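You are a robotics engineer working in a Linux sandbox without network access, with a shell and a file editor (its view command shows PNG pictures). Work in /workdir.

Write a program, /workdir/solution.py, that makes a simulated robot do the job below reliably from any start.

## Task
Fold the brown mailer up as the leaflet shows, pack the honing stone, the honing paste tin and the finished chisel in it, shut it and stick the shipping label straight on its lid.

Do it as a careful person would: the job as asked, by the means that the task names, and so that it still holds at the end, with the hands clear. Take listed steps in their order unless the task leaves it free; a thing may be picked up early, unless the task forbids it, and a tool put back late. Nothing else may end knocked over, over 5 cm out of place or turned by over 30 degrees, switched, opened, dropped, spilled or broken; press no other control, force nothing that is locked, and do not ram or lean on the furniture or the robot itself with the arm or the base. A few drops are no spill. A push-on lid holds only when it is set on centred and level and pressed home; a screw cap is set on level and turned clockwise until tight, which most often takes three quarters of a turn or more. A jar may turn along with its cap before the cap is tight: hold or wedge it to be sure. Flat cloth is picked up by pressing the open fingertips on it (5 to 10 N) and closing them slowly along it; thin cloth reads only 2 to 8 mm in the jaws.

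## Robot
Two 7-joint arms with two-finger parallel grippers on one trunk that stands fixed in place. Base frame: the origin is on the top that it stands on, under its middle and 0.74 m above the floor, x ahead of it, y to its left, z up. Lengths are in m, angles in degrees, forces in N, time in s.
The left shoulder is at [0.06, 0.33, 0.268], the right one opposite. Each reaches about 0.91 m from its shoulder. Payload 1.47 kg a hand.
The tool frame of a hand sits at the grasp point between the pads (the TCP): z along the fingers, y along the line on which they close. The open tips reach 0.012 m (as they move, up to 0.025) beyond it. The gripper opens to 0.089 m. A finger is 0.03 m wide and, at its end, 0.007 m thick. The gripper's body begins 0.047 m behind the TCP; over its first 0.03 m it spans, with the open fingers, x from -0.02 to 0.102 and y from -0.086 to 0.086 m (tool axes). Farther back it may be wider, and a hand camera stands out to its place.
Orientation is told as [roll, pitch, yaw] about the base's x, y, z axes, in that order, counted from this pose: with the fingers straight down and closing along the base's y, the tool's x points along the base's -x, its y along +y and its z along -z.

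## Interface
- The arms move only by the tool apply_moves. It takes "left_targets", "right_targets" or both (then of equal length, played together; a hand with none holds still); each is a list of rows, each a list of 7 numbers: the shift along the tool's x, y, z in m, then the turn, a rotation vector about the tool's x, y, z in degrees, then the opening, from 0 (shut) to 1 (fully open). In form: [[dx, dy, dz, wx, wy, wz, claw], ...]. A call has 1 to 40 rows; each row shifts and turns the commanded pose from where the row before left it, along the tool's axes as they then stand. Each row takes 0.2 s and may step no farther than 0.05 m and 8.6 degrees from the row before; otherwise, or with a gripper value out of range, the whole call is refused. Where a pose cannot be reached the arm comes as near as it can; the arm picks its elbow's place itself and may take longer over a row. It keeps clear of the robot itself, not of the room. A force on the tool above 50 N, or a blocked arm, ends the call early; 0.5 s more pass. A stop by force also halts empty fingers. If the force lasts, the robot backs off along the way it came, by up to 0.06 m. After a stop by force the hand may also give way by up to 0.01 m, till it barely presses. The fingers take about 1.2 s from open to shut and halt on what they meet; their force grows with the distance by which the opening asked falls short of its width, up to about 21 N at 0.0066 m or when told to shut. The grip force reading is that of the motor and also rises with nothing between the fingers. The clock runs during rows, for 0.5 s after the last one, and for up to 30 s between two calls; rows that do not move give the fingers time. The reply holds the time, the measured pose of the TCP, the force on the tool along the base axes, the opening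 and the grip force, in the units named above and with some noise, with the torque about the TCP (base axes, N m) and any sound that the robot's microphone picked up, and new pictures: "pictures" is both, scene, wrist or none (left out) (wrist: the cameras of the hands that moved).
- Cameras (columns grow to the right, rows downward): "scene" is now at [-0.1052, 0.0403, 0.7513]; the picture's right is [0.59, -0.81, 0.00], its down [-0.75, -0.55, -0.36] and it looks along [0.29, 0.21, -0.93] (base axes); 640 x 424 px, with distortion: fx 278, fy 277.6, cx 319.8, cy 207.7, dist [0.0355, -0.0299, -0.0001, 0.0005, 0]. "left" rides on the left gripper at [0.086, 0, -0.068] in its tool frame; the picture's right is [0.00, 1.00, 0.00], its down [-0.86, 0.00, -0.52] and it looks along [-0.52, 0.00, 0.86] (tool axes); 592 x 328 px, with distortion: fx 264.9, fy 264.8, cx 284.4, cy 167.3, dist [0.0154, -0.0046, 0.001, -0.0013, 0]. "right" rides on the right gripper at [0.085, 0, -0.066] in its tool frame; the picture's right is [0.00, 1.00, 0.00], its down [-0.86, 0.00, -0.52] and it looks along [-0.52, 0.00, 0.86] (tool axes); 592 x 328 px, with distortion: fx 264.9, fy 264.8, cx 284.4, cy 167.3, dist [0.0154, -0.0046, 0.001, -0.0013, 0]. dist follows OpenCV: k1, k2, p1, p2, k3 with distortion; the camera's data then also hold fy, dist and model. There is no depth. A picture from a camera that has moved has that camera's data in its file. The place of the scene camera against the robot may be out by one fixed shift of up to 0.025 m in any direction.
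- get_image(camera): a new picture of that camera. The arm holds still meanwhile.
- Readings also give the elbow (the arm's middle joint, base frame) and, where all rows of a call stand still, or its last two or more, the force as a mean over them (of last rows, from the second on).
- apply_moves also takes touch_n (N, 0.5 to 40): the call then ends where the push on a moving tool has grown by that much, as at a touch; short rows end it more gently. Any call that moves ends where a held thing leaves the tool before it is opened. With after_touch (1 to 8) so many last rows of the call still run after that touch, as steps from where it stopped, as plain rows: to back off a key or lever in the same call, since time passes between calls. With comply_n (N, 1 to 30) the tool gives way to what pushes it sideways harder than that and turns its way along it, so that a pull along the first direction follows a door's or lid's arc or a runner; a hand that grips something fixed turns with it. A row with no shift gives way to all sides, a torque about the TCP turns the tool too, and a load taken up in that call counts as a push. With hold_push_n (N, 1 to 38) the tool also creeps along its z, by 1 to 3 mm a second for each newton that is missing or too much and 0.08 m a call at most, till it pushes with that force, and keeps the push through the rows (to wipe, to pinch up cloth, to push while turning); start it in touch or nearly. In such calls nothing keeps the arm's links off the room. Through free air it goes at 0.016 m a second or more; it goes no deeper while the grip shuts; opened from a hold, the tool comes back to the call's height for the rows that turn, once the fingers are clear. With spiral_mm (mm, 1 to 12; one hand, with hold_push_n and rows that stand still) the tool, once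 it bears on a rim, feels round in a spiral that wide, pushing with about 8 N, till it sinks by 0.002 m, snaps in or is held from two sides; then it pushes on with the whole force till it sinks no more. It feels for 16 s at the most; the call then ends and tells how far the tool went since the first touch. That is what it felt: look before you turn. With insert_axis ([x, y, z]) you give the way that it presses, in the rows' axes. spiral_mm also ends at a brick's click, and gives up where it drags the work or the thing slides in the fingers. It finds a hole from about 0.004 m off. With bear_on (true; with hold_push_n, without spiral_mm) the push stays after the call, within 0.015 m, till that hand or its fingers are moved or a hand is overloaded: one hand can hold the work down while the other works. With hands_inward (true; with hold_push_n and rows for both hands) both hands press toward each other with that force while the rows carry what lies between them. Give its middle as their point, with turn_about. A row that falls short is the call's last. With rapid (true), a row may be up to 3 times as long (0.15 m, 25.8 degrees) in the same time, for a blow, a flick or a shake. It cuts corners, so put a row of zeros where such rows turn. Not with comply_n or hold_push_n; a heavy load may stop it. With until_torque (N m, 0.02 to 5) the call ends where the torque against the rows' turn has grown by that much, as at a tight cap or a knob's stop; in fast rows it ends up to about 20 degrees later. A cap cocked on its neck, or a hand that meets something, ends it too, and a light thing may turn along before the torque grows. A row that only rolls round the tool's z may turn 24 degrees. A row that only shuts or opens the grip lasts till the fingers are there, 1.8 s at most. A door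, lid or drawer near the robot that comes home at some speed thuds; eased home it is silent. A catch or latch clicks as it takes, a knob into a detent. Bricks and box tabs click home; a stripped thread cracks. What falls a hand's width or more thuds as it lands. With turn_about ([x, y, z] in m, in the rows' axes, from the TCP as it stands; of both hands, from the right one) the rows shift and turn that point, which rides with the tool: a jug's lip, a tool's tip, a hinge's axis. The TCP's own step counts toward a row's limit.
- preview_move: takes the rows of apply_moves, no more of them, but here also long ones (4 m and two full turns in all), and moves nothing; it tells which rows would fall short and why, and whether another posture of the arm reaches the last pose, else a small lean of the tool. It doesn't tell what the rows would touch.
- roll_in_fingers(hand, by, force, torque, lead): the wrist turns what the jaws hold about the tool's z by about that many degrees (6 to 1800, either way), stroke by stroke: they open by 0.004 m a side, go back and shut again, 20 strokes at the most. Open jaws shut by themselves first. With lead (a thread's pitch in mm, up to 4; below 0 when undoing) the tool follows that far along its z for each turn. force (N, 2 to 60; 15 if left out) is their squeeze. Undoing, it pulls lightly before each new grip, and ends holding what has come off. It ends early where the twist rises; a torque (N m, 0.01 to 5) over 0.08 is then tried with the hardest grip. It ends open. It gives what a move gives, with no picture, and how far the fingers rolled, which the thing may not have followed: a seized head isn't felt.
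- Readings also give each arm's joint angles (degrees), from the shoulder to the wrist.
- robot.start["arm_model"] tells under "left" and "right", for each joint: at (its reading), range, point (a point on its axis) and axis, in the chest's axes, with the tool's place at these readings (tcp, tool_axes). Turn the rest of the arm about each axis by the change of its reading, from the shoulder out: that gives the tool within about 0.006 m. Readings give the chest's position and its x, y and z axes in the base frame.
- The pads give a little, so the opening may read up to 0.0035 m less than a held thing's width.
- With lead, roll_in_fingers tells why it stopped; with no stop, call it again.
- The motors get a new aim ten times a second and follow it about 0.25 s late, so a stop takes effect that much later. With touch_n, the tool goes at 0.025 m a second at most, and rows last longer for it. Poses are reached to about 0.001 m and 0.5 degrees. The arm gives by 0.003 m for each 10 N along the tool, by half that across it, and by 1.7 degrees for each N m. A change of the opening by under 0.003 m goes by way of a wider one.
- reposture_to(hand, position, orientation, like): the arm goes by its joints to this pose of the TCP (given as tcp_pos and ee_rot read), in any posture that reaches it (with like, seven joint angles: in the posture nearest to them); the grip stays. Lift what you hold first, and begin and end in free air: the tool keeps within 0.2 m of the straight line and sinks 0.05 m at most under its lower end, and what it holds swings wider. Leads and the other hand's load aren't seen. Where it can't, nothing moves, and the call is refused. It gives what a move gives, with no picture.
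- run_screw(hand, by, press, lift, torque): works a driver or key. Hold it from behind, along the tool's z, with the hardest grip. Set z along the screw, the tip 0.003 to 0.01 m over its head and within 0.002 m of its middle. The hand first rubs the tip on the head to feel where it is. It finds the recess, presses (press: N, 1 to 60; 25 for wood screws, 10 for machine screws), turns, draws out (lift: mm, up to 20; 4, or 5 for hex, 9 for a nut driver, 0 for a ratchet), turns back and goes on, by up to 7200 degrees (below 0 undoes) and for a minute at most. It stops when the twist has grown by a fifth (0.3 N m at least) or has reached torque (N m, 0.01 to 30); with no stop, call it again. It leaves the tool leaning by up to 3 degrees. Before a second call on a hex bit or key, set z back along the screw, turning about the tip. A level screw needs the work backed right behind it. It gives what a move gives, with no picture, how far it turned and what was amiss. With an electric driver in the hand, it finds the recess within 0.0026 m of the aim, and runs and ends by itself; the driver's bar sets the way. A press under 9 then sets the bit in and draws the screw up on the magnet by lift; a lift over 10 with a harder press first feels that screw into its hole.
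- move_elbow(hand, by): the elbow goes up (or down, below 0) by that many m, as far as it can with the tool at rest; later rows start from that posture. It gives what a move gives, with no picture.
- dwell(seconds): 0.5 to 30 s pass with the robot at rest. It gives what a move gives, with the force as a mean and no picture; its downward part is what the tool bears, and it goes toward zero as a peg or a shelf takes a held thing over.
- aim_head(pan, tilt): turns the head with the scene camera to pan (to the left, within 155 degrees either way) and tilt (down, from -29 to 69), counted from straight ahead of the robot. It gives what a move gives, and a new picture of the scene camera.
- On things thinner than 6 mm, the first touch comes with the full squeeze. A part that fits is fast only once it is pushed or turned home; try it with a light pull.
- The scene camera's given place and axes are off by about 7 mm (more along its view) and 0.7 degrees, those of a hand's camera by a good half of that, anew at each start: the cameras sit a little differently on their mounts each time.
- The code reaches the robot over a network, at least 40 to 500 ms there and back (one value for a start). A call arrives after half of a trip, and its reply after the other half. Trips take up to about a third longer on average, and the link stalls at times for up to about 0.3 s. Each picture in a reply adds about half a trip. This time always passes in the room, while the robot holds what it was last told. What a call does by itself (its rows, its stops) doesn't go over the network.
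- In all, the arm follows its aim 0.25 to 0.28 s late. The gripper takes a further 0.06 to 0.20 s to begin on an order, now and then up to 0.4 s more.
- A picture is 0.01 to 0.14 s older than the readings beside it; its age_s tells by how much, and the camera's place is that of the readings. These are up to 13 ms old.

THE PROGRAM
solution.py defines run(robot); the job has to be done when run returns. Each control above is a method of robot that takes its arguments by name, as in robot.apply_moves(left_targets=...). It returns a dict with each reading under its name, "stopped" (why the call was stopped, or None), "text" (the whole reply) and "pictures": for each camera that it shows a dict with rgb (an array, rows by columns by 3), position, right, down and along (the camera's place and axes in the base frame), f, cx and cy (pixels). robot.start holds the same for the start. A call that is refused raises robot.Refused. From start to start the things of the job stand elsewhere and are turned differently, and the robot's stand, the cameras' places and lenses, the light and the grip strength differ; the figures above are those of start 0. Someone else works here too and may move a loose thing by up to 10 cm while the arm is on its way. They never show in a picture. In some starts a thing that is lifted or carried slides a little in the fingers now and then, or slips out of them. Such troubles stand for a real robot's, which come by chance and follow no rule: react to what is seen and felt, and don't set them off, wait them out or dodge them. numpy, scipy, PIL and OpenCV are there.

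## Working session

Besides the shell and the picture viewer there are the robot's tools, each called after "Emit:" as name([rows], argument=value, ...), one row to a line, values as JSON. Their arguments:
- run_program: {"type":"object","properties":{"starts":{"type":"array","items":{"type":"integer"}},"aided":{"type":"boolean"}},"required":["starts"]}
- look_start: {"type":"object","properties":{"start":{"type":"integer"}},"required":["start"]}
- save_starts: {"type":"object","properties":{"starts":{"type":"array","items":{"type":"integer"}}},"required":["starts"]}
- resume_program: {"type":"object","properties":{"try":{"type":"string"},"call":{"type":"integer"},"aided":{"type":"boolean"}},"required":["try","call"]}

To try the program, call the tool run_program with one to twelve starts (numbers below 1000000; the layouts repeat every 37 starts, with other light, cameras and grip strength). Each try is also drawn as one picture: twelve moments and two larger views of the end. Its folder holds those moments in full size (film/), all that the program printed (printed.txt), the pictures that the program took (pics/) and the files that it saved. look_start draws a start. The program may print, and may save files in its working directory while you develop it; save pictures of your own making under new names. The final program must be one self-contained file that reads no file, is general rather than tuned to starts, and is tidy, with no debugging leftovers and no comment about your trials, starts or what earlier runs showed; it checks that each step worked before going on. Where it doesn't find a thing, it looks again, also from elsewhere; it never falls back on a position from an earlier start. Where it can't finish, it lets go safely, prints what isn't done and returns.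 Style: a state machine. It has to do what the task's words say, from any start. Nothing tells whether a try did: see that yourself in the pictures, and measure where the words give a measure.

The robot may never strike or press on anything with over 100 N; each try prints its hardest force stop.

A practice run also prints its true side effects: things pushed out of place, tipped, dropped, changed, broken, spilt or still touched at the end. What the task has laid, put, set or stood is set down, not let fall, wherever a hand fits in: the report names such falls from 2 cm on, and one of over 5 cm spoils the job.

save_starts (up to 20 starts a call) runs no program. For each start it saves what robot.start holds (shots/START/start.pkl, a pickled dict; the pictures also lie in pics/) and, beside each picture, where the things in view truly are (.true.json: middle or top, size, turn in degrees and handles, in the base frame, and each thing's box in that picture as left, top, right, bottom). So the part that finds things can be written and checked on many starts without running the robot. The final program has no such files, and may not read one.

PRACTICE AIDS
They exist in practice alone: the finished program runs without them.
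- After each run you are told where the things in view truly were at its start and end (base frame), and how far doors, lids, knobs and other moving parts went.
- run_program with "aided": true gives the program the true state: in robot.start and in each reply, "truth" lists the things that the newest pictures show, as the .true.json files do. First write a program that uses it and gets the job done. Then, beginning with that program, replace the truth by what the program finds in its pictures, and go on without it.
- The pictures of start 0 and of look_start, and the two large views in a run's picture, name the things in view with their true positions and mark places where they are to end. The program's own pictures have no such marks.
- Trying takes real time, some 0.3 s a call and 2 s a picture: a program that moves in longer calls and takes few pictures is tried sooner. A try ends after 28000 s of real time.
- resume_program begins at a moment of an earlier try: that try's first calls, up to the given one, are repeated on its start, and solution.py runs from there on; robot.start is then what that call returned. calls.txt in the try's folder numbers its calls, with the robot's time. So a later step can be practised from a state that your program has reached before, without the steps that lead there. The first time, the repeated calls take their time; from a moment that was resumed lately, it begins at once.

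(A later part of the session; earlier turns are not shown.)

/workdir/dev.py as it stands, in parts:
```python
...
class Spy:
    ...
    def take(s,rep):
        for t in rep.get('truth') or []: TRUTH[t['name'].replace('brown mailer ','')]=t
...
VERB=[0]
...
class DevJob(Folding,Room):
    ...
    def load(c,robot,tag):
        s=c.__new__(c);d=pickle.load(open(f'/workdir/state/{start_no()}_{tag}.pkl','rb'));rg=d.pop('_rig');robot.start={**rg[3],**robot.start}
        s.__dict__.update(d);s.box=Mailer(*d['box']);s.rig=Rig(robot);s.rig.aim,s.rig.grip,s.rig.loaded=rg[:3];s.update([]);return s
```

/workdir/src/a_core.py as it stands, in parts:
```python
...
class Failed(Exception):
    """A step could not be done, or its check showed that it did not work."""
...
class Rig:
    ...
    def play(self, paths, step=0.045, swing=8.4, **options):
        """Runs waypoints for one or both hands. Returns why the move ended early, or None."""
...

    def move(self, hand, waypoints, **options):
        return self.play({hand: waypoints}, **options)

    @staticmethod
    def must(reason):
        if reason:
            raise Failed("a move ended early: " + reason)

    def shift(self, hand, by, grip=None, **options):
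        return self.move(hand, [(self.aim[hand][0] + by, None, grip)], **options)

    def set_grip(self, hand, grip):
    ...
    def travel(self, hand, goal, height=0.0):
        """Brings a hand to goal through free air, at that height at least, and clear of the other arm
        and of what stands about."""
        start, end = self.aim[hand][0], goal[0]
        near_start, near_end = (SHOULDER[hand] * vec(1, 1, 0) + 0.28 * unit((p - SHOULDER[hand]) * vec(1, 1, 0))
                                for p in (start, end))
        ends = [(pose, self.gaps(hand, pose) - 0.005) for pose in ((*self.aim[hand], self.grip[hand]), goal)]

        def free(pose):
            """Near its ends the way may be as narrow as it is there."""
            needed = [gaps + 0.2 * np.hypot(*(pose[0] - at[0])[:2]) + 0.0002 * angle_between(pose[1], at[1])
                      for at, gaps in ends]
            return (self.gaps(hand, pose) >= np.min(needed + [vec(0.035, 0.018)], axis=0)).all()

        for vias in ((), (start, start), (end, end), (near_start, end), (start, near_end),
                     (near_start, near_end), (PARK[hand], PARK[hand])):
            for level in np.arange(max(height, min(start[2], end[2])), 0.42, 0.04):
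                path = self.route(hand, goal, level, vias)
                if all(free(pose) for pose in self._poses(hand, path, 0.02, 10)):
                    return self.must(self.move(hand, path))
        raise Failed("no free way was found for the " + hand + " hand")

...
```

```bash
cd /workdir && cat src/f_room.py dev.py solution.py kin.py lib0.py tools/draw.py tools/last.sh tools/short.py tools/layouts.py
```

```text
def gap_to_rectangle(points, centre, facing, size):
    """How far the nearest of the points is from a rectangle on the table."""
    local = (points[..., :2] - centre[:2]) @ turn(UP, facing)[:2, :2]
    return np.linalg.norm(np.maximum(np.abs(local) - vec(*size[:2]) / 2, 0), axis=-1).min(-1)


class Room:
    """Finds places on the table."""

    def room_for_lid(self):
        """Where the mailer can stand while its lid is swung up, and by which side's wing that is done."""
        box, best = self.box, (np.inf, None, None)
        blank = Mailer((0, 0), 0, {"front": 90}).points(0.03)
        start = gap_to_rectangle(box.points(0.03), *self.feeder)
        for x in np.arange(0.28, min(0.365, self.table_edge - 0.029), 0.01):
            for y in box.centre[1] + np.arange(-0.16, 0.161, 0.02):
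                for facing in range(-30, 31, 10):
                    goal = box.moved((x, y), facing)
                    way = np.array([blank @ turn(UP, box.facing + (facing - box.facing) * part).T
                                    + box.centre + (goal.centre - box.centre) * part for part in (0.25, 0.5, 0.75, 1)])
                    if gap_to_rectangle(way, *self.feeder).min() < min(start, 0.02):
                        continue
                    cost = np.linalg.norm(goal.centre - box.centre) + 0.002 * abs(facing) + 0.001 * abs(facing - box.facing)
                    cost += 10 * max(0, 0.008 - self.fixtures(way[-1]).min())
                    cost += sum(0.15 for item in self.items.values() if gap_to_rectangle(way, *item).min() < 0.015)
                    for side in SIDES:
                        finger, holder = goal.at(-0.26, 0.12 * side), goal.at(0, 0.16 * side)
                        lacks = (0.08 - self.fixtures(finger[None])[0], holder[0] + 0.03 - self.table_edge,
                                 0.08 - gap_to_rectangle(np.array([finger, holder + 0.05 * side * goal.y]), *self.feeder),
                                 abs(finger[1]) - 0.15, 0.085 - finger[0])
                        best = min(best, (cost + 20 * np.maximum(lacks, 0).sum(), goal, side), key=lambda entry: entry[0])
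        print('room', best[0], best[1].centre, best[1].facing, best[2])
        return best[1:]

    @staticmethod
    def fixtures(points):
        """How far points are from the feet of the mast and the arms."""
        feet = np.array([(-0.014, 0, 0.055), (0.06, 0.33, 0.065), (0.06, -0.33, 0.065)])
        return (np.linalg.norm(points[:, None, :2] - feet[:, :2], axis=2) - feet[:, 2]).min(1)
"""dev harness: loads src/*.py into one namespace, adds logging + truth"""
import sys, glob, time, pickle, os
for f in sorted(glob.glob('/workdir/src/*.py')): exec(compile(open(f).read(),f,'exec'),globals())
np.set_printoptions(precision=4,suppress=True,linewidth=220)
TRUTH={}
class Spy:
    def __init__(s,robot):
        s._r=robot;s.start=robot.start;s.Refused=robot.Refused;s.n=0;s.take(robot.start);s.quiet=False
    def take(s,rep):
        for t in rep.get('truth') or []: TRUTH[t['name'].replace('brown mailer ','')]=t
    def __getattr__(s,name):
        f=getattr(s._r,name)
        def g(**k):
            s.n+=1;rep=f(**k);s.take(rep)
            fr=sys._getframe(1);names=[]
            while fr:
                if fr.f_code.co_name not in('call','play','move','shift','run','<lambda>','<module>','g') and ('/workdir' in fr.f_code.co_filename or 'solution' in fr.f_code.co_filename): names.append(f'{fr.f_code.co_name}:{fr.f_lineno}')
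                fr=fr.f_back
            hs=[h for h in HANDS if h+'_targets' in k or k.get('hand')==h or np.linalg.norm(rep.get(h+'_wrist_force',0))>2.5]
            extra=[l for l in rep['text'].split('\n') if not l.startswith(('left_','right_','time_s','chest','head','left joints','right joints','truth'))]
            ex=' | '.join(extra).replace("the force on the tool changed by as much as was asked; the commanded pose now lies on the row's line, as far along as the tool got",'touch')[:230]
            o=f"#{s.n} {rep.get('time_s',0):.0f}s {'<'.join(names[:2])} {name if name!='apply_moves' else ''}"
            for h in hs: o+=f" {h[0]}{np.round(np.array(rep[h+'_tcp_pos'])*1e3,1)} F={rep[h+'_wrist_force']} w={rep[h+'_gripper_width']*1e3:.1f}"+(f" T={rep[h+'_ft_torque']} q={np.round(rep[h+'_joint angles']).astype(int)}" if VERB[0] else '')
            if rep.get('truth'):
                T=rep['truth'];o+=' '+str({SHORT(t['name']):t['now'] for t in T if 'now' in t and abs(t['now'])>0.9})+str([(t['centre'],t['yaw'],t['tilt']) for t in T if t['name']=='brown mailer'])
            print(o,ex);return rep
        return g
VERB=[0]
def SHORT(n): return n.replace('brown mailer ','').replace('right ','+').replace('left ','-').replace(' wall','')
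def log(): sys.stdout=open('log.txt','w',buffering=1)
def true_box():
    t=TRUTH['brown mailer'];R=turn(UP,t['yaw']-90);return vec(t['centre'][0],t['centre'][1],0),R[:,0],R[:,1]
def start_no(): return int(os.getcwd().split('start')[-1].split('_')[0].split('/')[0])
def ang(n): return TRUTH[n]['now']
TNAME={'front':'front wall','back':'back wall','lid':'lid','tuck':'tuck flap'}
for _s,_n in((1,'right'),(-1,'left')):
    for _k,_v in(('front ear','front ear'),('back ear','back ear'),('outer','outer wall'),('top','wall top'),('inner','inner wall'),('wing','lid wing')): TNAME[_k,_s]=_n+' '+_v
def true_mailer(things,old=None):
    T={t['name'].replace('brown mailer ',''):t for t in things}
    b=T.get('brown mailer')
    folds=dict(old.folds) if old else {}
    for k,v in TNAME.items():
        if v in T: folds[k]=T[v]['now']
    if b is None and old is None: return None
    x0=[*b['centre'][:2],b['yaw']-90] if b else [*old.centre[:2],old.facing]
    def res(p):
        m=Mailer(p[:2],p[2],folds);o=[(p[0]-x0[0])*(1 if b else .01),(p[1]-x0[1])*(1 if b else .01),(p[2]-x0[2])*(.001 if b else 1e-5)]
        for k,v in TNAME.items():
            if v in T:
                R,sh=m.frame(PANELS[k][0]);out=R@PANELS[k][2];d=vec(*T[v]['pivot'])-(R@PANELS[k][1]+sh)
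                if PANELS[k][0]=='base' or k[0] in('top','inner'): o+=list(d[:2])
                else: ax=np.cross(out,R[:,2]);o+=list((d-ax*(d@ax))[:2]*0.5)
        return o
    p=optimize.least_squares(res,x0,x_scale=[.001,.001,.3]).x
    return Mailer(p[:2],p[2],folds)
EDGE=[.405,.432,.48,.489,.426,.399,.372,.48,.354,.474,.489,.387,.435,.48,.381,.372,.435,.354,.399,.351,.411,.387,.381,.489,.432,.375,.36,.432,.369,.423,.441,.429,.351,.471,.432,.408,.42]
class DevJob(Folding,Room):
    def __init__(s,robot,things=None):
        s.rig=Rig(robot) if robot else None;s.box=None;s.items={};s.feeder=(vec(0.1,0.55,0),0,(.12,.118));s.table_edge=EDGE[start_no()%37] if robot else 0
        s.update(things or robot.start['truth'])
    def update(s,things):
        s.box=true_mailer(things,s.box)
        for t in things:
            if t['name'] in('honing stone','honing paste tin','finished chisel'): s.items[t['name']]=(vec(*t['centre']),t['yaw'],t['size'])
            if t['name']=='shipping label' and not hasattr(s,'label'): s.label=t;s.feeder=(vec(*t['centre'])-0.02*turn(UP,t['yaw']-90)[:,0],t['yaw']-90,(.145,.12))
        if s.rig:
            c,f,(a,b)=s.feeder;rect=spread(np.array([(a,b),(a,-b),(-a,-b),(-a,b)])/2,0.02)@turn(UP,f)[:2,:2].T+c[:2]
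            s.rig.keep_off(s.box.points(),np.c_[rect,np.full(len(rect),.075)])
    def look(s,camera='scene'):
        s.update(s.rig.call('get_image',camera=camera)['truth']);return s.box
    def save(s,tag):
        d={k:v for k,v in s.__dict__.items() if k!='rig'};d['box']=(s.box.centre,s.box.facing,s.box.folds);d['_rig']=(s.rig.aim,s.rig.grip,s.rig.loaded,{k:v for k,v in s.rig.reply.items() if k!='pictures'})
        pickle.dump(d,open(f'/workdir/state/{start_no()}_{tag}.pkl','wb'));print('SAVED',tag,'at call',s.rig.robot.n+getattr(s,'n0',0))
    @classmethod
    def load(c,robot,tag):
        s=c.__new__(c);d=pickle.load(open(f'/workdir/state/{start_no()}_{tag}.pkl','rb'));rg=d.pop('_rig');robot.start={**rg[3],**robot.start}
        s.__dict__.update(d);s.box=Mailer(*d['box']);s.rig=Rig(robot);s.rig.aim,s.rig.grip,s.rig.loaded=rg[:3];s.update([]);return s
import sys; sys.path.insert(0,'/workdir')
from dev import *
def run(robot):
    log();j=DevJob(Spy(robot));t0=time.time()
    try:
        j.raise_front_wall();j.save('front')
        j.raise_back_wall();j.save('back')
        for s in SIDES:
            j.rig.park(near_hand(s))
            j.take_front_wall(-s)
            j.fold_ears(s)
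            if s>0: j.leave_front_wall(-s)
            j.save(f'ears{s}')
        j.rig.park('right')
        j.start_side(-1);j.save('tilt')
        j.fold_side(-1);j.save('side')
    except Failed as e: print('FAILED',e)
    print(time.time()-t0)
import numpy as np
from scipy.spatial.transform import Rotation as Rot
def skew(a): return np.array([[0,-a[2],a[1]],[a[2],0,-a[0]],[-a[1],a[0],0]])
class Kin:
    def __init__(s,start,h):
        m=start['arm_model'][h];c=np.array(start['chest position'])
        s.at=np.radians(m['at']);s.lim=np.radians(m['range']);s.pt=np.array(m['point'])+c;s.ax=np.array(m['axis']);s.ax/=np.linalg.norm(s.ax,axis=1)[:,None]
        s.tcp=np.array(m['tcp'])+c;s.R=np.array(m['tool_axes']).T;s.K=[skew(a) for a in s.ax];s.K2=[k@k for k in s.K]
    def fk(s,q):
        R=np.eye(3);t=np.zeros(3);P=np.zeros((7,3));A=np.zeros((7,3))
        for i in range(7):
            P[i]=R@s.pt[i]+t;A[i]=R@s.ax[i];d=q[i]-s.at[i]
            R=R@(np.eye(3)+np.sin(d)*s.K[i]+(1-np.cos(d))*s.K2[i]);t=P[i]-R@s.pt[i]
        return R@s.tcp+t,R@s.R,P,A
    def ik(s,p,R,q,it=60,pull=None):
        q=np.array(q,float)
        for k in range(it):
            p0,R0,P,A=s.fk(q);e=np.r_[p-p0,0.3*Rot.from_matrix(R@R0.T).as_rotvec()]
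            if np.linalg.norm(e)<2e-4 and (pull is None or k>25): return q,True
            J=np.vstack([np.cross(A,p0-P).T,0.3*A.T]);Ji=J.T@np.linalg.inv(J@J.T+1e-4*np.eye(6));dq=Ji@e
            if pull is not None and k<25: dq+=(np.eye(7)-Ji@J)@(pull-q)*0.3
            q=np.clip(q+dq*min(1,0.4/np.abs(dq).max()),s.lim[:,0],s.lim[:,1])
        return q,False
import numpy as np, cv2, time
from scipy.spatial.transform import Rotation as Rot
R0=np.diag([-1.,1,-1])
def rpy(r): return Rot.from_euler('xyz',r,degrees=True).as_matrix()@R0
def pose(rep,h): return np.array(rep[h+'_tcp_pos'],float), rpy(rep[h+'_ee_rot'])
def rows_to(p,R,p1,R1,g,step=0.04,ang=8):
    n=int(max(1,np.ceil(np.linalg.norm(p1-p)/step),np.ceil(np.degrees(Rot.from_matrix(R.T@R1).magnitude())/ang)))
    w=Rot.from_matrix(R.T@R1).as_rotvec()/n
    out=[];Rc=R.copy()
    for i in range(n):
        out.append([*(Rc.T@(p1-p)/n),*np.degrees(w),g]);Rc=Rc@Rot.from_rotvec(w).as_matrix()
    return [[float(x) for x in r] for r in out]
import json
def loadpic(path):
    d=json.load(open(path[:-4]+'.json'))
    for k in ('position','right','down','along','dist'): d[k]=np.array(d[k],float)
    d['rgb']=cv2.imread(path)[:,:,::-1].copy()
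    return d
def K(p): return np.array([[p['f'],0,p['cx']],[0,p.get('fy',p['f']),p['cy']],[0,0,1]])
def rays(p,uv):
    uv=np.array(uv,float).reshape(-1,1,2)
    n=cv2.undistortPoints(uv,K(p),np.array(p['dist'],float)).reshape(-1,2)
    return n[:,:1]*p['right']+n[:,1:]*p['down']+p['along']
def onplane(p,uv,z=0):
    d=rays(p,uv); return p['position']+d*((z-p['position'][2])/d[:,2])[:,None]
def project(p,X):
    X=np.asarray(X,float); sh=X.shape[:-1]; d=X.reshape(-1,3)-p['position']
    z=d@p['along']; z=np.where(z<1e-3,np.nan,z); x=d@p['right']/z; y=d@p['down']/z
    k1,k2,p1,p2,k3=p['dist']; r2=x*x+y*y; r2=np.where(r2>3.0,np.nan,r2); s=1+k1*r2+k2*r2*r2+k3*r2**3
    xd=x*s+2*p1*x*y+p2*(r2+2*x*x); yd=y*s+p1*(r2+2*y*y)+2*p2*x*y
    return np.stack([p['f']*xd+p['cx'],p.get('fy',p['f'])*yd+p['cy']],-1).reshape(*sh,2)
def ortho(p,o,ex,ey,w,h,res):
    u,v=np.meshgrid(np.arange(w),np.arange(h))
    X=np.array(o)+u[...,None]*res*np.array(ex)+v[...,None]*res*np.array(ey)
    m=np.nan_to_num(project(p,X),nan=-99).astype(np.float32)
    return cv2.remap(p['rgb'],m[...,0],m[...,1],cv2.INTER_CUBIC)
def tri(ps,uvs):
    A=np.zeros((3,3));b=np.zeros(3)
    for p,uv in zip(ps,uvs):
        d=rays(p,uv)[0];d/=np.linalg.norm(d);M=np.eye(3)-np.outer(d,d);A+=M;b+=M@p['position']
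    return np.linalg.solve(A,b)
def to_rpy(R): return [float(x) for x in Rot.from_matrix(R@R0.T).as_euler('xyz',degrees=True)]
CAMR=np.array([[0,1,0],[-0.8565,0,-0.5162],[-0.5162,0,0.8565]]).T  # right, down, along in tool
CAMP=np.array([0.086,0,-0.068])
def look_pose(eye,target,right):
    a=np.array(target,float)-eye;a/=np.linalg.norm(a);r=np.array(right,float);r-=a*(a@r);r/=np.linalg.norm(r);d=np.cross(a,r)
    R=np.stack([r,d,a],1)@CAMR.T
    return np.array(eye)-R@CAMP,R
"""offline drawings: hand clouds vs mailer, three orthographic views in the box frame"""
import sys;sys.path.insert(0,'/workdir')
from dev import *
def panel_gaps(box,pose):
    P=pose[0]+hand_points(pose[2])@pose[1].T;o={}
    for n,(*_,out) in PANELS.items():
        R,sh=box.frame(n);L=(P-sh)@R;d=np.array([-cv2.pointPolygonTest(np.float32(out*1e3),(float(a*1e3),float(b*1e3)),True) for a,b in L[:,:2]])
        o[n]=np.hypot(np.maximum(d,0),L[:,2]*1e3).min()-1.5
    o['table']=P[:,2].min()*1e3
    return o
def report(box,pose,lim=6,pre=''):
    g=panel_gaps(box,pose);print(pre,(box.local(pose[0]+tip_offset(pose[1],pose[2]))*1e3).round(0),{(k if isinstance(k,str) else k[0]+'+-'[k[1]<0]):round(float(v),1) for k,v in g.items() if v<lim})
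def draw(frames,view='yz',out='/workdir/v/a.png',cols=4,sc=1300,c=(0,0,0.1),size=(420,380)):
    ims=[]
    for box,poses in frames:
        im=np.full((size[1],size[0],3),255,np.uint8);ax={'yz':(1,2),'xz':(0,2),'xy':(0,1)}[view]
        def px(P): L=box.local(P)-c;return np.int32(np.c_[size[0]/2+L[:,ax[0]]*sc,size[1]/2-L[:,ax[1]]*sc])
        for n,(*_,o) in PANELS.items():
            R,sh=box.frame(n);cv2.polylines(im,[px(o@R[:,:2].T+sh)],True,(30,90,160),1,cv2.LINE_AA)
        for pose in poses:
            for u in px(pose[0]+hand_points(pose[2])@pose[1].T): cv2.circle(im,tuple(map(int,u)),1,(0,0,0),-1)
        cv2.rectangle(im,(0,0),(size[0]-1,size[1]-1),(200,200,200));ims.append(im)
    while len(ims)%cols: ims.append(ims[0]*0+255)
    cv2.imwrite(out,np.vstack([np.hstack(ims[i:i+cols]) for i in range(0,len(ims),cols)]))
#!/bin/bash
# usage: last.sh [run-prefix] [from-line]
cd /workdir; p=${1:-$(ls runs | tail -1 | cut -c1-3)}; [ "$p" = - ] && p=$(ls runs | tail -1 | cut -c1-3)
for d in runs/${p}_*; do echo "== $d"; python3 tools/short.py $d/log.txt ${2:-1} ${W:-230}; done
import sys,re
L=open(sys.argv[1]).read().split('\n');n=int(sys.argv[2]);W=int(sys.argv[3])
prev={}
out=[]
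for l in L:
    if not l: continue
    l=l.replace('get_image','pic').replace(' taken','').replace(' (the readings are from after the stop)','').replace('; the commanded pose is now the measured one','').replace("'",'').replace('stopped in row','row').replace(', ',',')
    l=re.sub(r"hardest press of base,trunk or arm so far: \d+ N( \| )?|stops so far: \d+,the hardest at \d+ N( \| )?","",l)
    l=re.sub(r'(travel|push|press|set_grip|lift_off|look|park):\d+<',r'\1<',l)
    def hand(m):
        v=[float(x) for x in m.group(2).split()];F=[float(x) for x in m.group(3).split(',')];h=m.group(1)
        p=prev.get(h);prev[h]=(v,F,m.group(4))
        if p and max(abs(a-b) for a,b in zip(v,p[0]))<.35 and max(abs(a-b) for a,b in zip(F,p[1]))<2.5 and abs(float(m.group(4))-float(p[2]))<.5: return ''
        Fs='' if max(map(abs,F))<1.3 else ' F'+','.join(f'{x:.0f}' if abs(x)>5 else f'{x:.1f}' for x in F)
        w='' if p and abs(float(m.group(4))-float(p[2]))<.4 else ' w'+m.group(4)
        return f" {h}[{' '.join(f'{x:g}' for x in v)}]{Fs}{w}"
    l=re.sub(r' ([lr])\[([-\d. e]+)\] F=\[([^\]]*)\] w=([-\d.]+)',hand,l)
    m=re.search(r'\{([^}]*)\}\[(.*?)\)?\] ',l+' ') if l.startswith('#') else None
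    if m:
        d=dict(x.split(': ') for x in m.group(1).split(',') if x);old=prev.setdefault('f',{});ch=[]
        for k,v in d.items():
            if abs(float(v)-old.get(k,0))>1.4: ch.append(f'{k}={float(v):.0f}');old[k]=float(v)
        mm=re.search(r'\[\(\[(.*?)\],(.*?),(.*?)\)\]',l);ps=''
        if mm:
            c=[float(x)*1e3 for x in mm.group(1).split(',')]+[float(mm.group(2))-90,float(mm.group(3))]
            if 'p' not in prev or max(abs(a-b) for a,b in zip(c,prev['p']))>1.5: prev['p']=c;ps=' box('+' '.join(f'{x:.0f}' for x in c)+')'
        l=re.sub(r'\{[^}]*\}\[(\(.*?\))?\]',('{'+' '.join(ch)+'}' if ch else '')+ps,l,count=1)
    out.append(re.sub(' +',' ',l)[:W])
print('\n'.join(out[n-1:] if n>0 else out[n:]))
import sys; sys.path.insert(0,'/workdir')
from lib1 import *
import glob
half=np.array([(124.5,0),(124.5,105),(121,105),(121,145),(105,162),(66,162),(66,105),(63,108),(63,171),(58,178),(55,239),(-55,239),(-58,178),(-63,171),(-63,108),(-66,105),(-66,162),(-105,162),(-121,145),(-121,105),(-125,97),(-140,125),(-178,151),(-222,151),(-243,97),(-243,92),(-290,92),(-300,80),(-300,0)])/1000
OUT=np.vstack([half,half[::-1]*[1,-1]])
def truth(s):
    T={}
    for f in sorted(glob.glob(f'/workdir/shots/{s}/pics/*.true.json')):
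        d=json.load(open(f))
        for t in (d if isinstance(d,list) else d.get('things',d)): T[t['name']]=t
    return T
if __name__=='__main__':
    res=0.005;W,H=300,150;tiles=[]
    for s in range(37):
        p=loadpic(f'shots/{s}/pics/000_scene.png')
        im=ortho(p,(0.62,0.72,0),(0,-1,0),(-1,0,0),W,H,res)[:,:,::-1].copy()
        px=lambda X:np.round(np.stack([(0.72-X[...,1])/res,(0.62-X[...,0])/res],-1)).astype(np.int32)
        T=truth(s)
        def rect(c,l,w,yaw,col):
            R=rot('z',yaw)[:2,:2];P=np.array([[1,1],[1,-1],[-1,-1],[-1,1]])*[l/2,w/2]@R.T+c[:2];cv2.polylines(im,[px(P)],True,col,1)
        m=T.get('brown mailer')
        if m: cv2.polylines(im,[px(OUT@rot('z',m['yaw']-90)[:2,:2].T+m['centre'][:2])],True,(0,255,255),1)
        for n in('honing stone','honing paste tin','finished chisel'):
            if n in T: rect(T[n]['centre'],*T[n]['size'][:2],T[n]['yaw'],(255,0,255))
        if 'shipping label' in T:
            t=T['shipping label'];c=np.array(t['centre'])-0.033*rot('z',t['yaw']-90)[:,0];rect(c,.12,.118,t['yaw'],(0,0,255))
        for c,r in(((-.014,0),.055),((.06,.33),.06),((.06,-.33),.06)): cv2.circle(im,tuple(int(v) for v in px(np.array(c))),int(r/res),(255,255,0),1)
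        for x in(0.3,0.4,0.5): cv2.line(im,(0,int((0.62-x)/res)),(8,int((0.62-x)/res)),(255,255,255),1)
        cv2.putText(im,str(s),(10,14),0,0.5,(0,255,0),1);tiles.append(im)
        print(s,m and (m['centre'][:2],m['yaw']-90),T.get('shipping label') and (T['shipping label']['centre'][:2],T['shipping label']['yaw']))
    while len(tiles)%5: tiles.append(tiles[0]*0)
    cv2.imwrite('v/a.png',np.vstack([np.hstack(tiles[i:i+5]) for i in range(0,len(tiles),5)]))
```

View /workdir/start0/pics/000_scene.png

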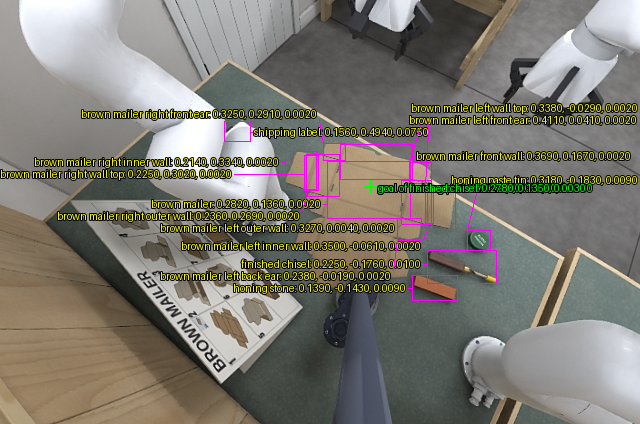

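```bash
cd /workdir && ls runs/036_start33 && head -c 1500 runs/036_start33/calls.txt && W=260 tools/last.sh 036 34
```

```text
calls.txt
film
film.png
log.txt
pics
printed.txt
solution.py
1 5.5 s apply_moves
2 8.8 s apply_moves
3 10.3 s apply_moves
4 11.7 s apply_moves
5 12.9 s apply_moves
6 14.1 s apply_moves
7 17.2 s apply_moves
8 19.0 s apply_moves
9 21.1 s apply_moves
10 22.4 s apply_moves
11 23.6 s apply_moves
12 24.8 s apply_moves
13 27.4 s apply_moves
14 28.4 s apply_moves
15 28.5 s get_image
16 32.3 s apply_moves
17 33.7 s apply_moves
18 35.9 s apply_moves
19 37.1 s apply_moves
20 38.3 s apply_moves
21 39.7 s apply_moves
22 43.4 s apply_moves
23 43.4 s get_image
24 48.8 s apply_moves
25 52.6 s apply_moves
26 52.7 s get_image
27 54.8 s apply_moves
28 56.9 s apply_moves
29 58.9 s apply_moves
30 58.9 s get_image
31 62.0 s apply_moves
32 63.2 s apply_moves
33 64.2 s apply_moves
34 64.3 s get_image
35 67.8 s apply_moves
36 69.3 s apply_moves
37 70.7 s apply_moves
38 71.9 s apply_moves
39 76.2 s apply_moves
40 80.8 s apply_moves
41 80.9 s get_image
42 82.4 s apply_moves
43 82.5 s get_image
44 87.7 s apply_moves
45 92.5 s apply_moves
46 92.6 s get_image
47 95.3 s apply_moves
48 95.4 s get_image
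49 100.6 s apply_moves
50 101.6 s apply_moves
51 102.4 s apply_moves
52 102.5 s get_image
53 108.7 s apply_moves
54 112.0 s apply_moves
55 113.6 s apply_moves
56 115.2 s apply_moves
57 115.3 s get_image
58 117.3 s apply_moves
59 118.5 s apply_moves
60 123.7 s apply_moves
61 123.8 s get_image
62 125.5 s apply_moves
63 126.5 s apply_moves
64 126.6 s get_image
65 129.1 s apply_moves
66 131.6 s apply_moves
67 133.4 s apply_moves
68 133.5 s get_image
69 135.2 s apply_moves
== runs/036_start33
#33 64s lift_off<raise_front_wall:94 l[452.8 194.9 91.6] 
#34 0s look<raise_front_wall:95 pic 
SAVED front at call 34
#35 68s travel<hold_down:21 r[378.4 -53.8 36.2] 
#36 69s press<hold_down:22 r[378.3 -53.9 25.8] row 4 (right hand): touch
#37 71s push<press:300 r[378.8 -53.9 24.4] F-1.8,-4.0,14 
#38 72s push<press:304 r[378.7 -54.1 24.3] F0.0,1.1,15 
#39 76s travel<raise_back_wall:130 l[489.3 58.8 47.3] w0.0 
#40 81s raise_back_wall:131 l[394.2 42.1 67] F7,1.1,2.7 r[377.8 -54.2 24.2] F-0.8,0.1,15 {-front ear=-4 front=138 +front ear=-3} box(346 117 2 11 0) 
#41 0s look<raise_back_wall:132 pic 
#42 82s raise_back_wall:133 l[420.2 47.6 103.5] {-front ear=-1 front=71 +front ear=-1} 
#43 0s look<raise_back_wall:134 pic 
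#44 88s travel<raise_back_wall:136 l[153.8 -58 67.5] 
#45 92s raise_back_wall:137 l[339 -16.5 172.9] F-1.3,-1.8,-0.1 {-wall top=2 -lid wing=58 tuck flap=-5 lid=9 back=88} 
#46 0s look<raise_back_wall:138 pic 
#47 95s raise_back_wall:139 l[348.9 13.7 103.1] F0.5,1.3,-1.3 {-lid wing=42 lid=45 back=39} box(347 143 2 11 0) row 11 (right hand): the force on the tool passed its limit at 50 N
#48 0s look<raise_back_wall:140 pic 
#49 101s raise_back_wall:141 l[234.9 -38.8 159.3] 
#50 102s lift_off<raise_back_wall:142 r[380.7 -76.5 67.3] 
#51 102s raise_back_wall:143 l[214.4 -43 190.5] 
#52 0s look<raise_back_wall:144 pic 
SAVED back at call 52
#53 109s travel<park:288 l[362.9 478.7 236.6] 
#54 112s travel<take_front_wall:154 r[422.1 92.7 106.5] w40.0 
#55 114s take_front_wall:155 r[407.4 113.4 45.4] {front=54 lid=42} box(315 147 2 11 0) 
#56 115s set_grip<take_front_wall:156 r[406.4 114.5 47.9] F-0.8,-0.5,4.4 w2.8 {front=89} box(335 151 2 12 0) 
#57 0s look<take_front_wall:159 pic 
#58 117s travel<fold_ears:175 l[386 323.5 106.8] r[407.5 114.4 48.1] F-1.1,-0.1,4.9 
#59 118s fold_ears:176 l[389.6 310.3 49.5] r[408 114.2 48.1] F-0.4,-0.6,6 box(337 151 2 12 0) 
#60 124s fold_ears:177 l[344.2 233.7 49.3] r[408.2 113.4 48.1] F0.1,-0.8,5 {+front ear=150} 
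#61 0s look<fold_ears:178 pic 
#62 126s fold_ears:179 l[331.5 250.9 49.5] {+front ear=122} 
#63 126s lift_off<fold_ears:180 l[327 265.4 113.3] {+front ear=79} 
#64 0s look<fold_ears:181 pic 
#65 129s travel<fold_ears:175 l[205.1 328.2 85.3] 
#66 132s fold_ears:176 l[211.1 317 67.7] F0.2,-0.4,-1.5 the left forearm leant on something,up to 129 N | row 3 (left hand): the arm was blocked (forearm on something outside); the co
#67 133s fold_ears:177 l[211 318 66.1] the left forearm leant on something,up to 78 N | row 2 (left hand): the arm was blocked (forearm on something outside); the com
#68 0s look<fold_ears:178 pic 
#69 135s fold_ears:179 l[211.4 321.4 65.2] the left forearm leant on something,up to 99 N | row 1 (left hand): the arm was blocked (forearm on something outside); the com
#70 137s lift_off<fold_ears:180 l[210.9 326 69.7] F-1.7,-0.1,-1.5 the left forearm leant on something,up to 133 N | row 2 (left hand): the arm was blocked (forearm on something outside); the co
#71 0s look<fold_ears:181 pic 
#72 139s set_grip<leave_front_wall:162 r[407.7 113.4 48.6] w35.9 {front=71} box(333 150 2 12 0) 
#73 140s lift_off<leave_front_wall:163 r[414 88.8 113.9] F0.6,1.6,0.0 
SAVED ears1 at call 73
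#74 145s travel<park:288 r[361.8 -482.3 241.2] 
#75 156s travel<take_front_wall:154 l[382.4 229.5 107.3] F1.4,0.3,-0.5 w40.1 
#76 158s take_front_wall:155 l[389.2 203.8 47.8] 
#77 159s set_grip<take_front_wall:156 l[389.2 203.5 48.3] w2.6 {front=90} box(338 151 2 12 0) 
#78 0s look<take_front_wall:159 pic 
#79 164s travel<fold_ears:175 r[456 9.5 110.2] w0.1 
#80 165s fold_ears:176 r[453.7 24.3 52.4] 
#81 170s fold_ears:177 r[380.4 75.4 51.9] {-front ear=149} 
#82 0s look<fold_ears:178 pic 
#83 172s fold_ears:179 r[376.4 54.4 53.6] {-front ear=118} 
#84 173s lift_off<fold_ears:180 r[378.4 39.1 116.2] {-front ear=78} 
#85 0s look<fold_ears:181 pic 
#86 175s travel<fold_ears:175 r[290.4 -68.4 93.3] F1.4,0.8,-0.4 
#87 176s fold_ears:176 r[281.9 -27.8 49.9] {-back ear=-3} 
#88 181s fold_ears:177 r[325.3 64.8 52.9] 
#89 0s look<fold_ears:178 pic 
#90 183s fold_ears:179 r[339.4 44.2 52.4] 
#91 184s lift_off<fold_ears:180 r[346 22.7 115.6] 
#92 0s look<fold_ears:181 pic 
SAVED ears-1 at call 92
#93 189s travel<park:288 r[361.3 -480.9 242.7] 
#94 192s start_side:190 l[413.8 92.6 159.3] F0.2,2.6,6 w3.4 {-outer=14 lid=41 -wall top=14} box(353 84 100 12 40) 
#95 0s look<start_side:191 pic {back=32}
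#96 195s start_side:192 l[391.5 201.7 51.2] F-0.9,-3.2,6 {+outer=3 back=33} box(341 146 8 12 3) 
#97 0s look<start_side:193 pic 
SAVED tilt at call 97
#98 199s travel<fold_side:213 r[406.3 -92.6 24.9] F-0.5,-0.6,1.5 {-inner=2 -wall top=2 -outer=3 +outer=1 -back ear=1} box(340 153 4 13 1) row 13 (right hand): the force on the tool passed its limit at 50 N; the commanded pose i
FAILED a move ended early: row 13 (right hand): the force on the tool passed its limit at 50 N
283.1223237514496
```

```bash
cd /workdir && python3 -c "
import pickle,numpy as np
np.set_printoptions(precision=3,suppress=True,linewidth=200)
s=pickle.load(open('shots/0/start.pkl','rb'))
print(s.keys())
for h in ('left','right'):
    m=s['arm_model'][h]
    for k in m: print(h,k,np.array(m[k]).round(3).tolist())
"
```

```text
dict_keys(['stopped', 'text', 'time_s', 'left_tcp_pos', 'left_ee_rot', 'left_wrist_force', 'left_ft_torque', 'left_gripper_width', 'left_grip_force', 'left_joint angles', 'left_elbow', 'right_tcp_pos', 'right_ee_rot', 'right_wrist_force', 'right_ft_torque', 'right_gripper_width', 'right_grip_force', 'right_joint angles', 'right_elbow', 'chest position', 'chest axes', 'head pan, tilt', 'pictures', 'arm_model'])
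left at [59.64, -34.48, -33.09, 122.72, -18.02, 87.34, -147.75]
left range [[-175.0, 175.0], [-116.0, 118.0], [-175.0, 175.0], [-3.0, 181.0], [-175.0, 175.0], [-95.0, 178.0], [-175.0, 175.0]]
left point [[0.06, 0.33, 0.0], [0.06, 0.33, 0.0], [-0.024, 0.473, 0.242], [0.019, 0.456, 0.266], [0.324, 0.292, 0.324], [0.324, 0.292, 0.324], [0.388, 0.252, 0.227]]
left axis [[0.0, 0.0, -1.0], [0.863, 0.505, 0.0], [0.286, -0.488, -0.824], [0.495, 0.812, -0.309], [-0.845, 0.533, 0.046], [0.534, 0.846, 0.0], [0.0, 0.0, 1.0]]Traceback (most recent call last):
  File "<string>", line 8, in <module>
    for k in m: print(h,k,np.array(m[k]).round(3).tolist())
                          ~~~~~~~~~~~~~~~~~~~~^^^
numpy._core._exceptions._UFuncOutputCastingError: Cannot cast ufunc 'multiply' output from dtype('float64') to dtype('bool') with casting rule 'same_kind'
```

```bash
cd /workdir && python3 tools/layouts.py | awk '{printf "%s; ", $0} END {print ""}' | sed 's/  */ /g' | cut -c1-3000
```

```text
0 ([0.282, 0.136], 19.0) ([0.156, 0.494], 85.0); 1 ([0.235, 0.093], 25.0) None; 2 ([0.287, 0.176], -19.0) None; 3 ([0.298, 0.2], 5.0) ([0.198, 0.573], 125.0); 4 ([0.258, 0.138], -19.0) ([0.161, 0.479], 69.0); 5 ([0.226, -0.161], 20.0) ([0.131, 0.128], 80.0); 6 ([0.213, -0.167], -5.0) ([0.213, 0.191], 92.0); 7 ([0.294, 0.174], -13.0) None; 8 ([0.231, 0.17], 28.0) None; 9 ([0.234, 0.011], -9.0) ([0.306, 0.5], 106.0); 10 ([0.243, 0.021], 26.0) ([0.312, 0.383], 70.0); 11 ([0.216, 0.133], 1.0) ([0.014, 0.495], 119.0); 12 ([0.27, 0.108], 1.0) ([0.258, 0.521], 118.0); 13 ([0.254, -0.261], -37.0) ([0.182, 0.086], 77.0); 14 ([0.263, -0.183], 4.0) ([0.035, 0.137], 67.0); 15 ([0.237, 0.201], -16.0) ([0.034, 0.541], 115.0); 16 ([0.249, -0.149], -4.0) ([0.115, 0.171], 118.0); 17 ([0.175, 0.077], 0.0) ([0.253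, 0.489], 66.0); 18 ([0.225, 0.058], -19.0) ([0.029, 0.513], 114.0); 19 ([0.282, -0.25], -3.0) ([0.21, 0.183], 121.0); 20 ([0.268, -0.003], -4.0) ([0.268, 0.491], 130.0); 21 ([0.244, -0.3], -7.0) ([0.166, 0.148], 61.0); 22 ([0.233, 0.156], -17.0) ([0.077, 0.533], 68.0); 23 ([0.291, -0.206], 14.0) ([0.18, 0.163], 65.0); 24 ([0.269, -0.115], -3.0) ([0.156, 0.147], 56.0); 25 ([0.23, -0.133], 10.0) ([0.235, 0.24], 71.0); 26 ([0.213, 0.115], 8.0) ([0.15, 0.555], 111.0); 27 ([0.238, 0.027], -30.0) ([0.319, 0.382], 60.0); 28 ([0.231, 0.133], -13.0) ([0.285, 0.556], 102.0); 29 ([0.263, -0.106], -29.0) ([0.283, 0.229], 95.0); 30 ([0.206, 0.042], 18.0) ([0.249, 0.4], 104.0); 31 ([0.281, 0.079], 12.0) ([0.219, 0.551], 116.0); 32 ([0.201, -0.188], -10.0) ([0.109, 0.138], 94.0); 33 ([0.321, 0.116], 0.0) ([0.162, 0.565], 71.0); 34 ([0.226, 0.204], 30.0) None; 35 ([0.25, 0.04], 3.0) ([0.285, 0.388], 76.0); 36 ([0.25, 0.219], 8.0) ([0.079, 0.496], 51.0); 
```

View /workdir/v/a.png

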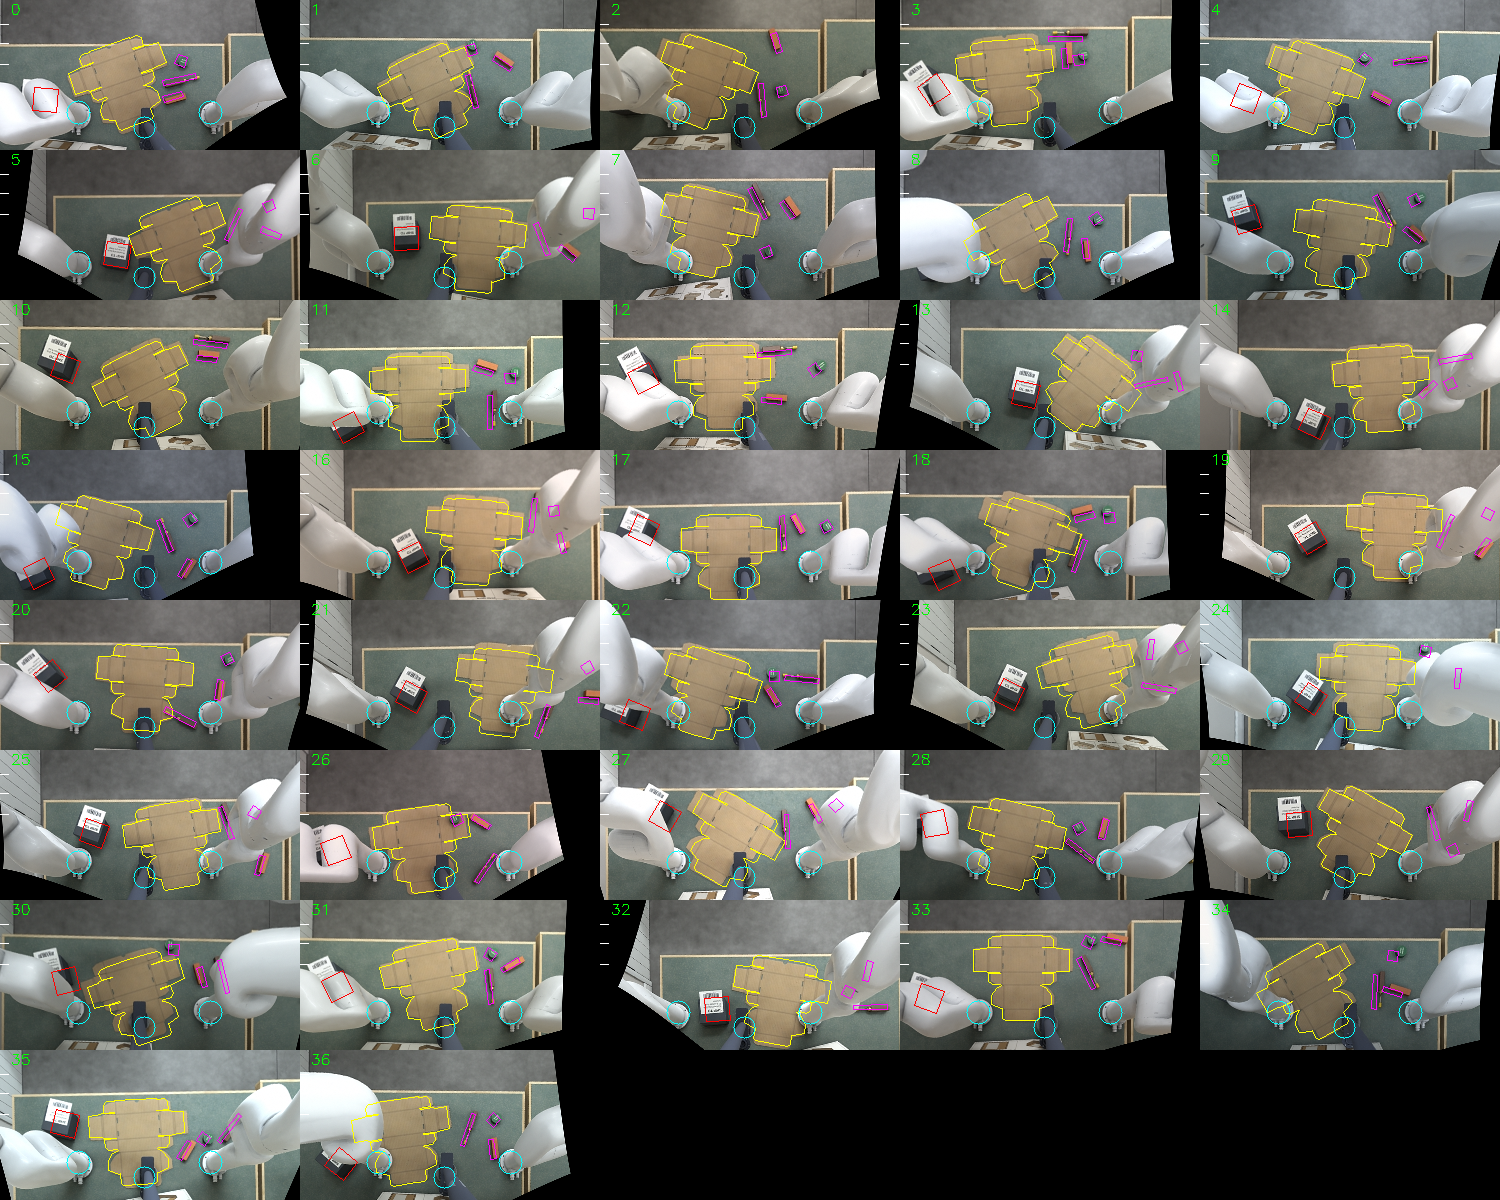

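```bash
cd /workdir && W=200 tools/last.sh 035 34 | head -40; cat runs/035_start2/solution.py | head -60
```

```text
== runs/035_start2
#33 73s lift_off<raise_front_wall:100 l[407.7 252.5 93.5] 
#34 0s look<raise_front_wall:101 pic 
SAVED front at call 34
#35 77s travel<hold_down:27 r[374.6 -0.7 38.5] 
#36 78s press<hold_down:28 r[375 -0.6 25.7] F-0.1,0.4,1.3 row 4 (right hand): touch
#37 80s push<press:288 r[375.3 0.1 23.9] F-3.4,-4.1,16 
#38 81s push<press:292 r[375.1 0 24] F0.0,0.3,14 
#39 88s travel<raise_back_wall:131 l[139.2 -38.8 80.9] w0.1 
#40 92s raise_back_wall:132 l[317.8 20.2 186.8] F-1.8,0.1,0.2 {-lid wing=3 lid=18 back=86} 
#41 0s look<raise_back_wall:133 pic 
#42 96s raise_back_wall:134 l[387.7 72 73] F-3.1,-0.6,2.8 r[374.3 0.6 24.1] F-0.3,2.1,14 {-back ear=-6 lid=36 back=139} box(315 161 2 20 0) 
#43 0s look<raise_back_wall:135 pic 
#44 100s raise_back_wall:136 l[226.6 -10.3 172.9] {-back ear=-1 lid=16 back=72} 
#45 0s look<raise_back_wall:137 pic 
#46 109s travel<raise_back_wall:141 l[430.3 91.1 259.9] 
#47 112s travel<raise_back_wall:141 l[461.5 121.3 62] 
#48 117s raise_back_wall:142 l[368.1 87.4 59.7] F4.0,6,14 {-front ear=-7 front=141 +front ear=-6} 
#49 0s look<raise_back_wall:143 pic {+front ear=-8}
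#50 120s raise_back_wall:144 l[438.5 113.2 75.5] F1.4,4.0,7 {front=65} 
#51 122s lift_off<raise_back_wall:145 l[438.4 112.4 121.5] 
#52 0s look<raise_back_wall:146 pic 
SAVED back at call 52
180.56811785697937
import sys; sys.path.insert(0,'/workdir')
from dev import *
def run(robot):
    log();j=DevJob(Spy(robot));t0=time.time()
    try:
        j.raise_front_wall();j.save('front')
        j.raise_back_wall();j.save('back')
    except Failed as e: print('FAILED',e)
    print(time.time()-t0)
```

```bash
cd /workdir
python3 - <<'E'
import re
p='/workdir/src/a_core.py';s=open(p).read()
s=s.replace('''    def move(self, hand, waypoints, **options):
        return self.play({hand: waypoints}, **options)

    @staticmethod
    def must(reason):
        if reason:
            raise Failed("a move ended early: " + reason)

    def shift(self, hand, by, grip=None, **options):
        return self.move(hand, [(self.aim[hand][0] + by, None, grip)], **options)
''','''    def together(self, paths, **options):
        """As play, where nothing but a touch that was asked for may end the move. Tells whether one did."""
        reason = self.play(paths, **options)
        if reason and "changed by as much as was asked" not in reason:
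            raise Failed("a move ended early: " + reason)
        return bool(reason)

    def move(self, hand, waypoints, **options):
        return self.together({hand: waypoints}, **options)

    def shift(self, hand, by, grip=None, **options):
        return self.move(hand, [(self.aim[hand][0] + by, None, grip)], **options)
''')
s=s.replace("return self.must(self.move(hand, path))","return self.move(hand, path)")
open(p,'w').write(s)
p='/workdir/src/e_fold.py';s=open(p).read()
s=re.sub(r'rig\.must\((rig\.(?:move|push)\(.*?\))\)\n',r'\1\n',s,flags=re.S)
open(p,'w').write(s)
p='/workdir/dev.py';s=open(p).read()
s=s.replace("s.n+=1;rep=f(**k);s.take(rep)","s.n+=1;rep=f(**k);s.take(rep);REC.append((name,k,{a:b for a,b in rep.items() if a not in('pictures','truth','text')}));pickle.dump(REC,open('rec.pkl','wb'))")
s=s.replace("s._r=robot;","s._r=robot;REC.append(('start',{},{a:b for a,b in robot.start.items() if a not in('pictures','truth','text')}));")
s=s.replace("TRUTH={}\n","TRUTH={};REC=[]\n")
s=s.replace("""if VERB[0] else '')""","""if VERB[0] else '')+(f" ELBOW{rep[h+'_elbow'][2]:.2f}" if rep[h+'_elbow'][2]<0.45 else '')""")
open(p,'w').write(s)
E
grep -n "must" src/*.py; grep -n "changed by as much" runs/036_start33/log.txt | head -2; sed -n 25,45p src/e_fold.py; cat runs/036_start33/printed.txt | head -5
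```

```text
        """Draws a hand back along its fingers."""
        self.rig.shift(hand, -by * self.rig.aim[hand][1][:, 2], grip)

    def pry(self, hand, crease, outward, reach, force, angle, camera_side):
        """Bends up a flap that lies flat: the flank of the shut fingers presses on its cut edge and takes it along."""
        rig = self.rig
        rig.travel(hand, tip_at(crease + (reach + 0.021) * outward + 0.011 * UP, tool_axes(camera_side), 0))
        rig.shift(hand, -0.017 * UP, touch_n=2, step=0.004)
        floor = rig.pose(hand)[0][2]
        for _ in range(6):
            before = rig.pose(hand)[0]
            level = rig.aim[hand][0] + (floor + 0.0004 - before[2]) * UP
            felt = rig.move(hand, [(level,), (level - 0.009 * outward,)], touch_n=2.5, step=0.002)
            if felt and (before - rig.pose(hand)[0]) @ outward < 0.0012:
                break
        else:
            raise Failed("the edge of the card was not felt")
        for part in (0.6, 1):
            rig.push(hand, STILL * 3, -outward - 0.2 * UP, part * force)
        seated = rig.aim[hand][0] - arc(outward, 0, reach)
        rig.push(hand, [(seated + arc(outward, a, reach),) for a in np.linspace(0, angle, 11)[1:]],
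```

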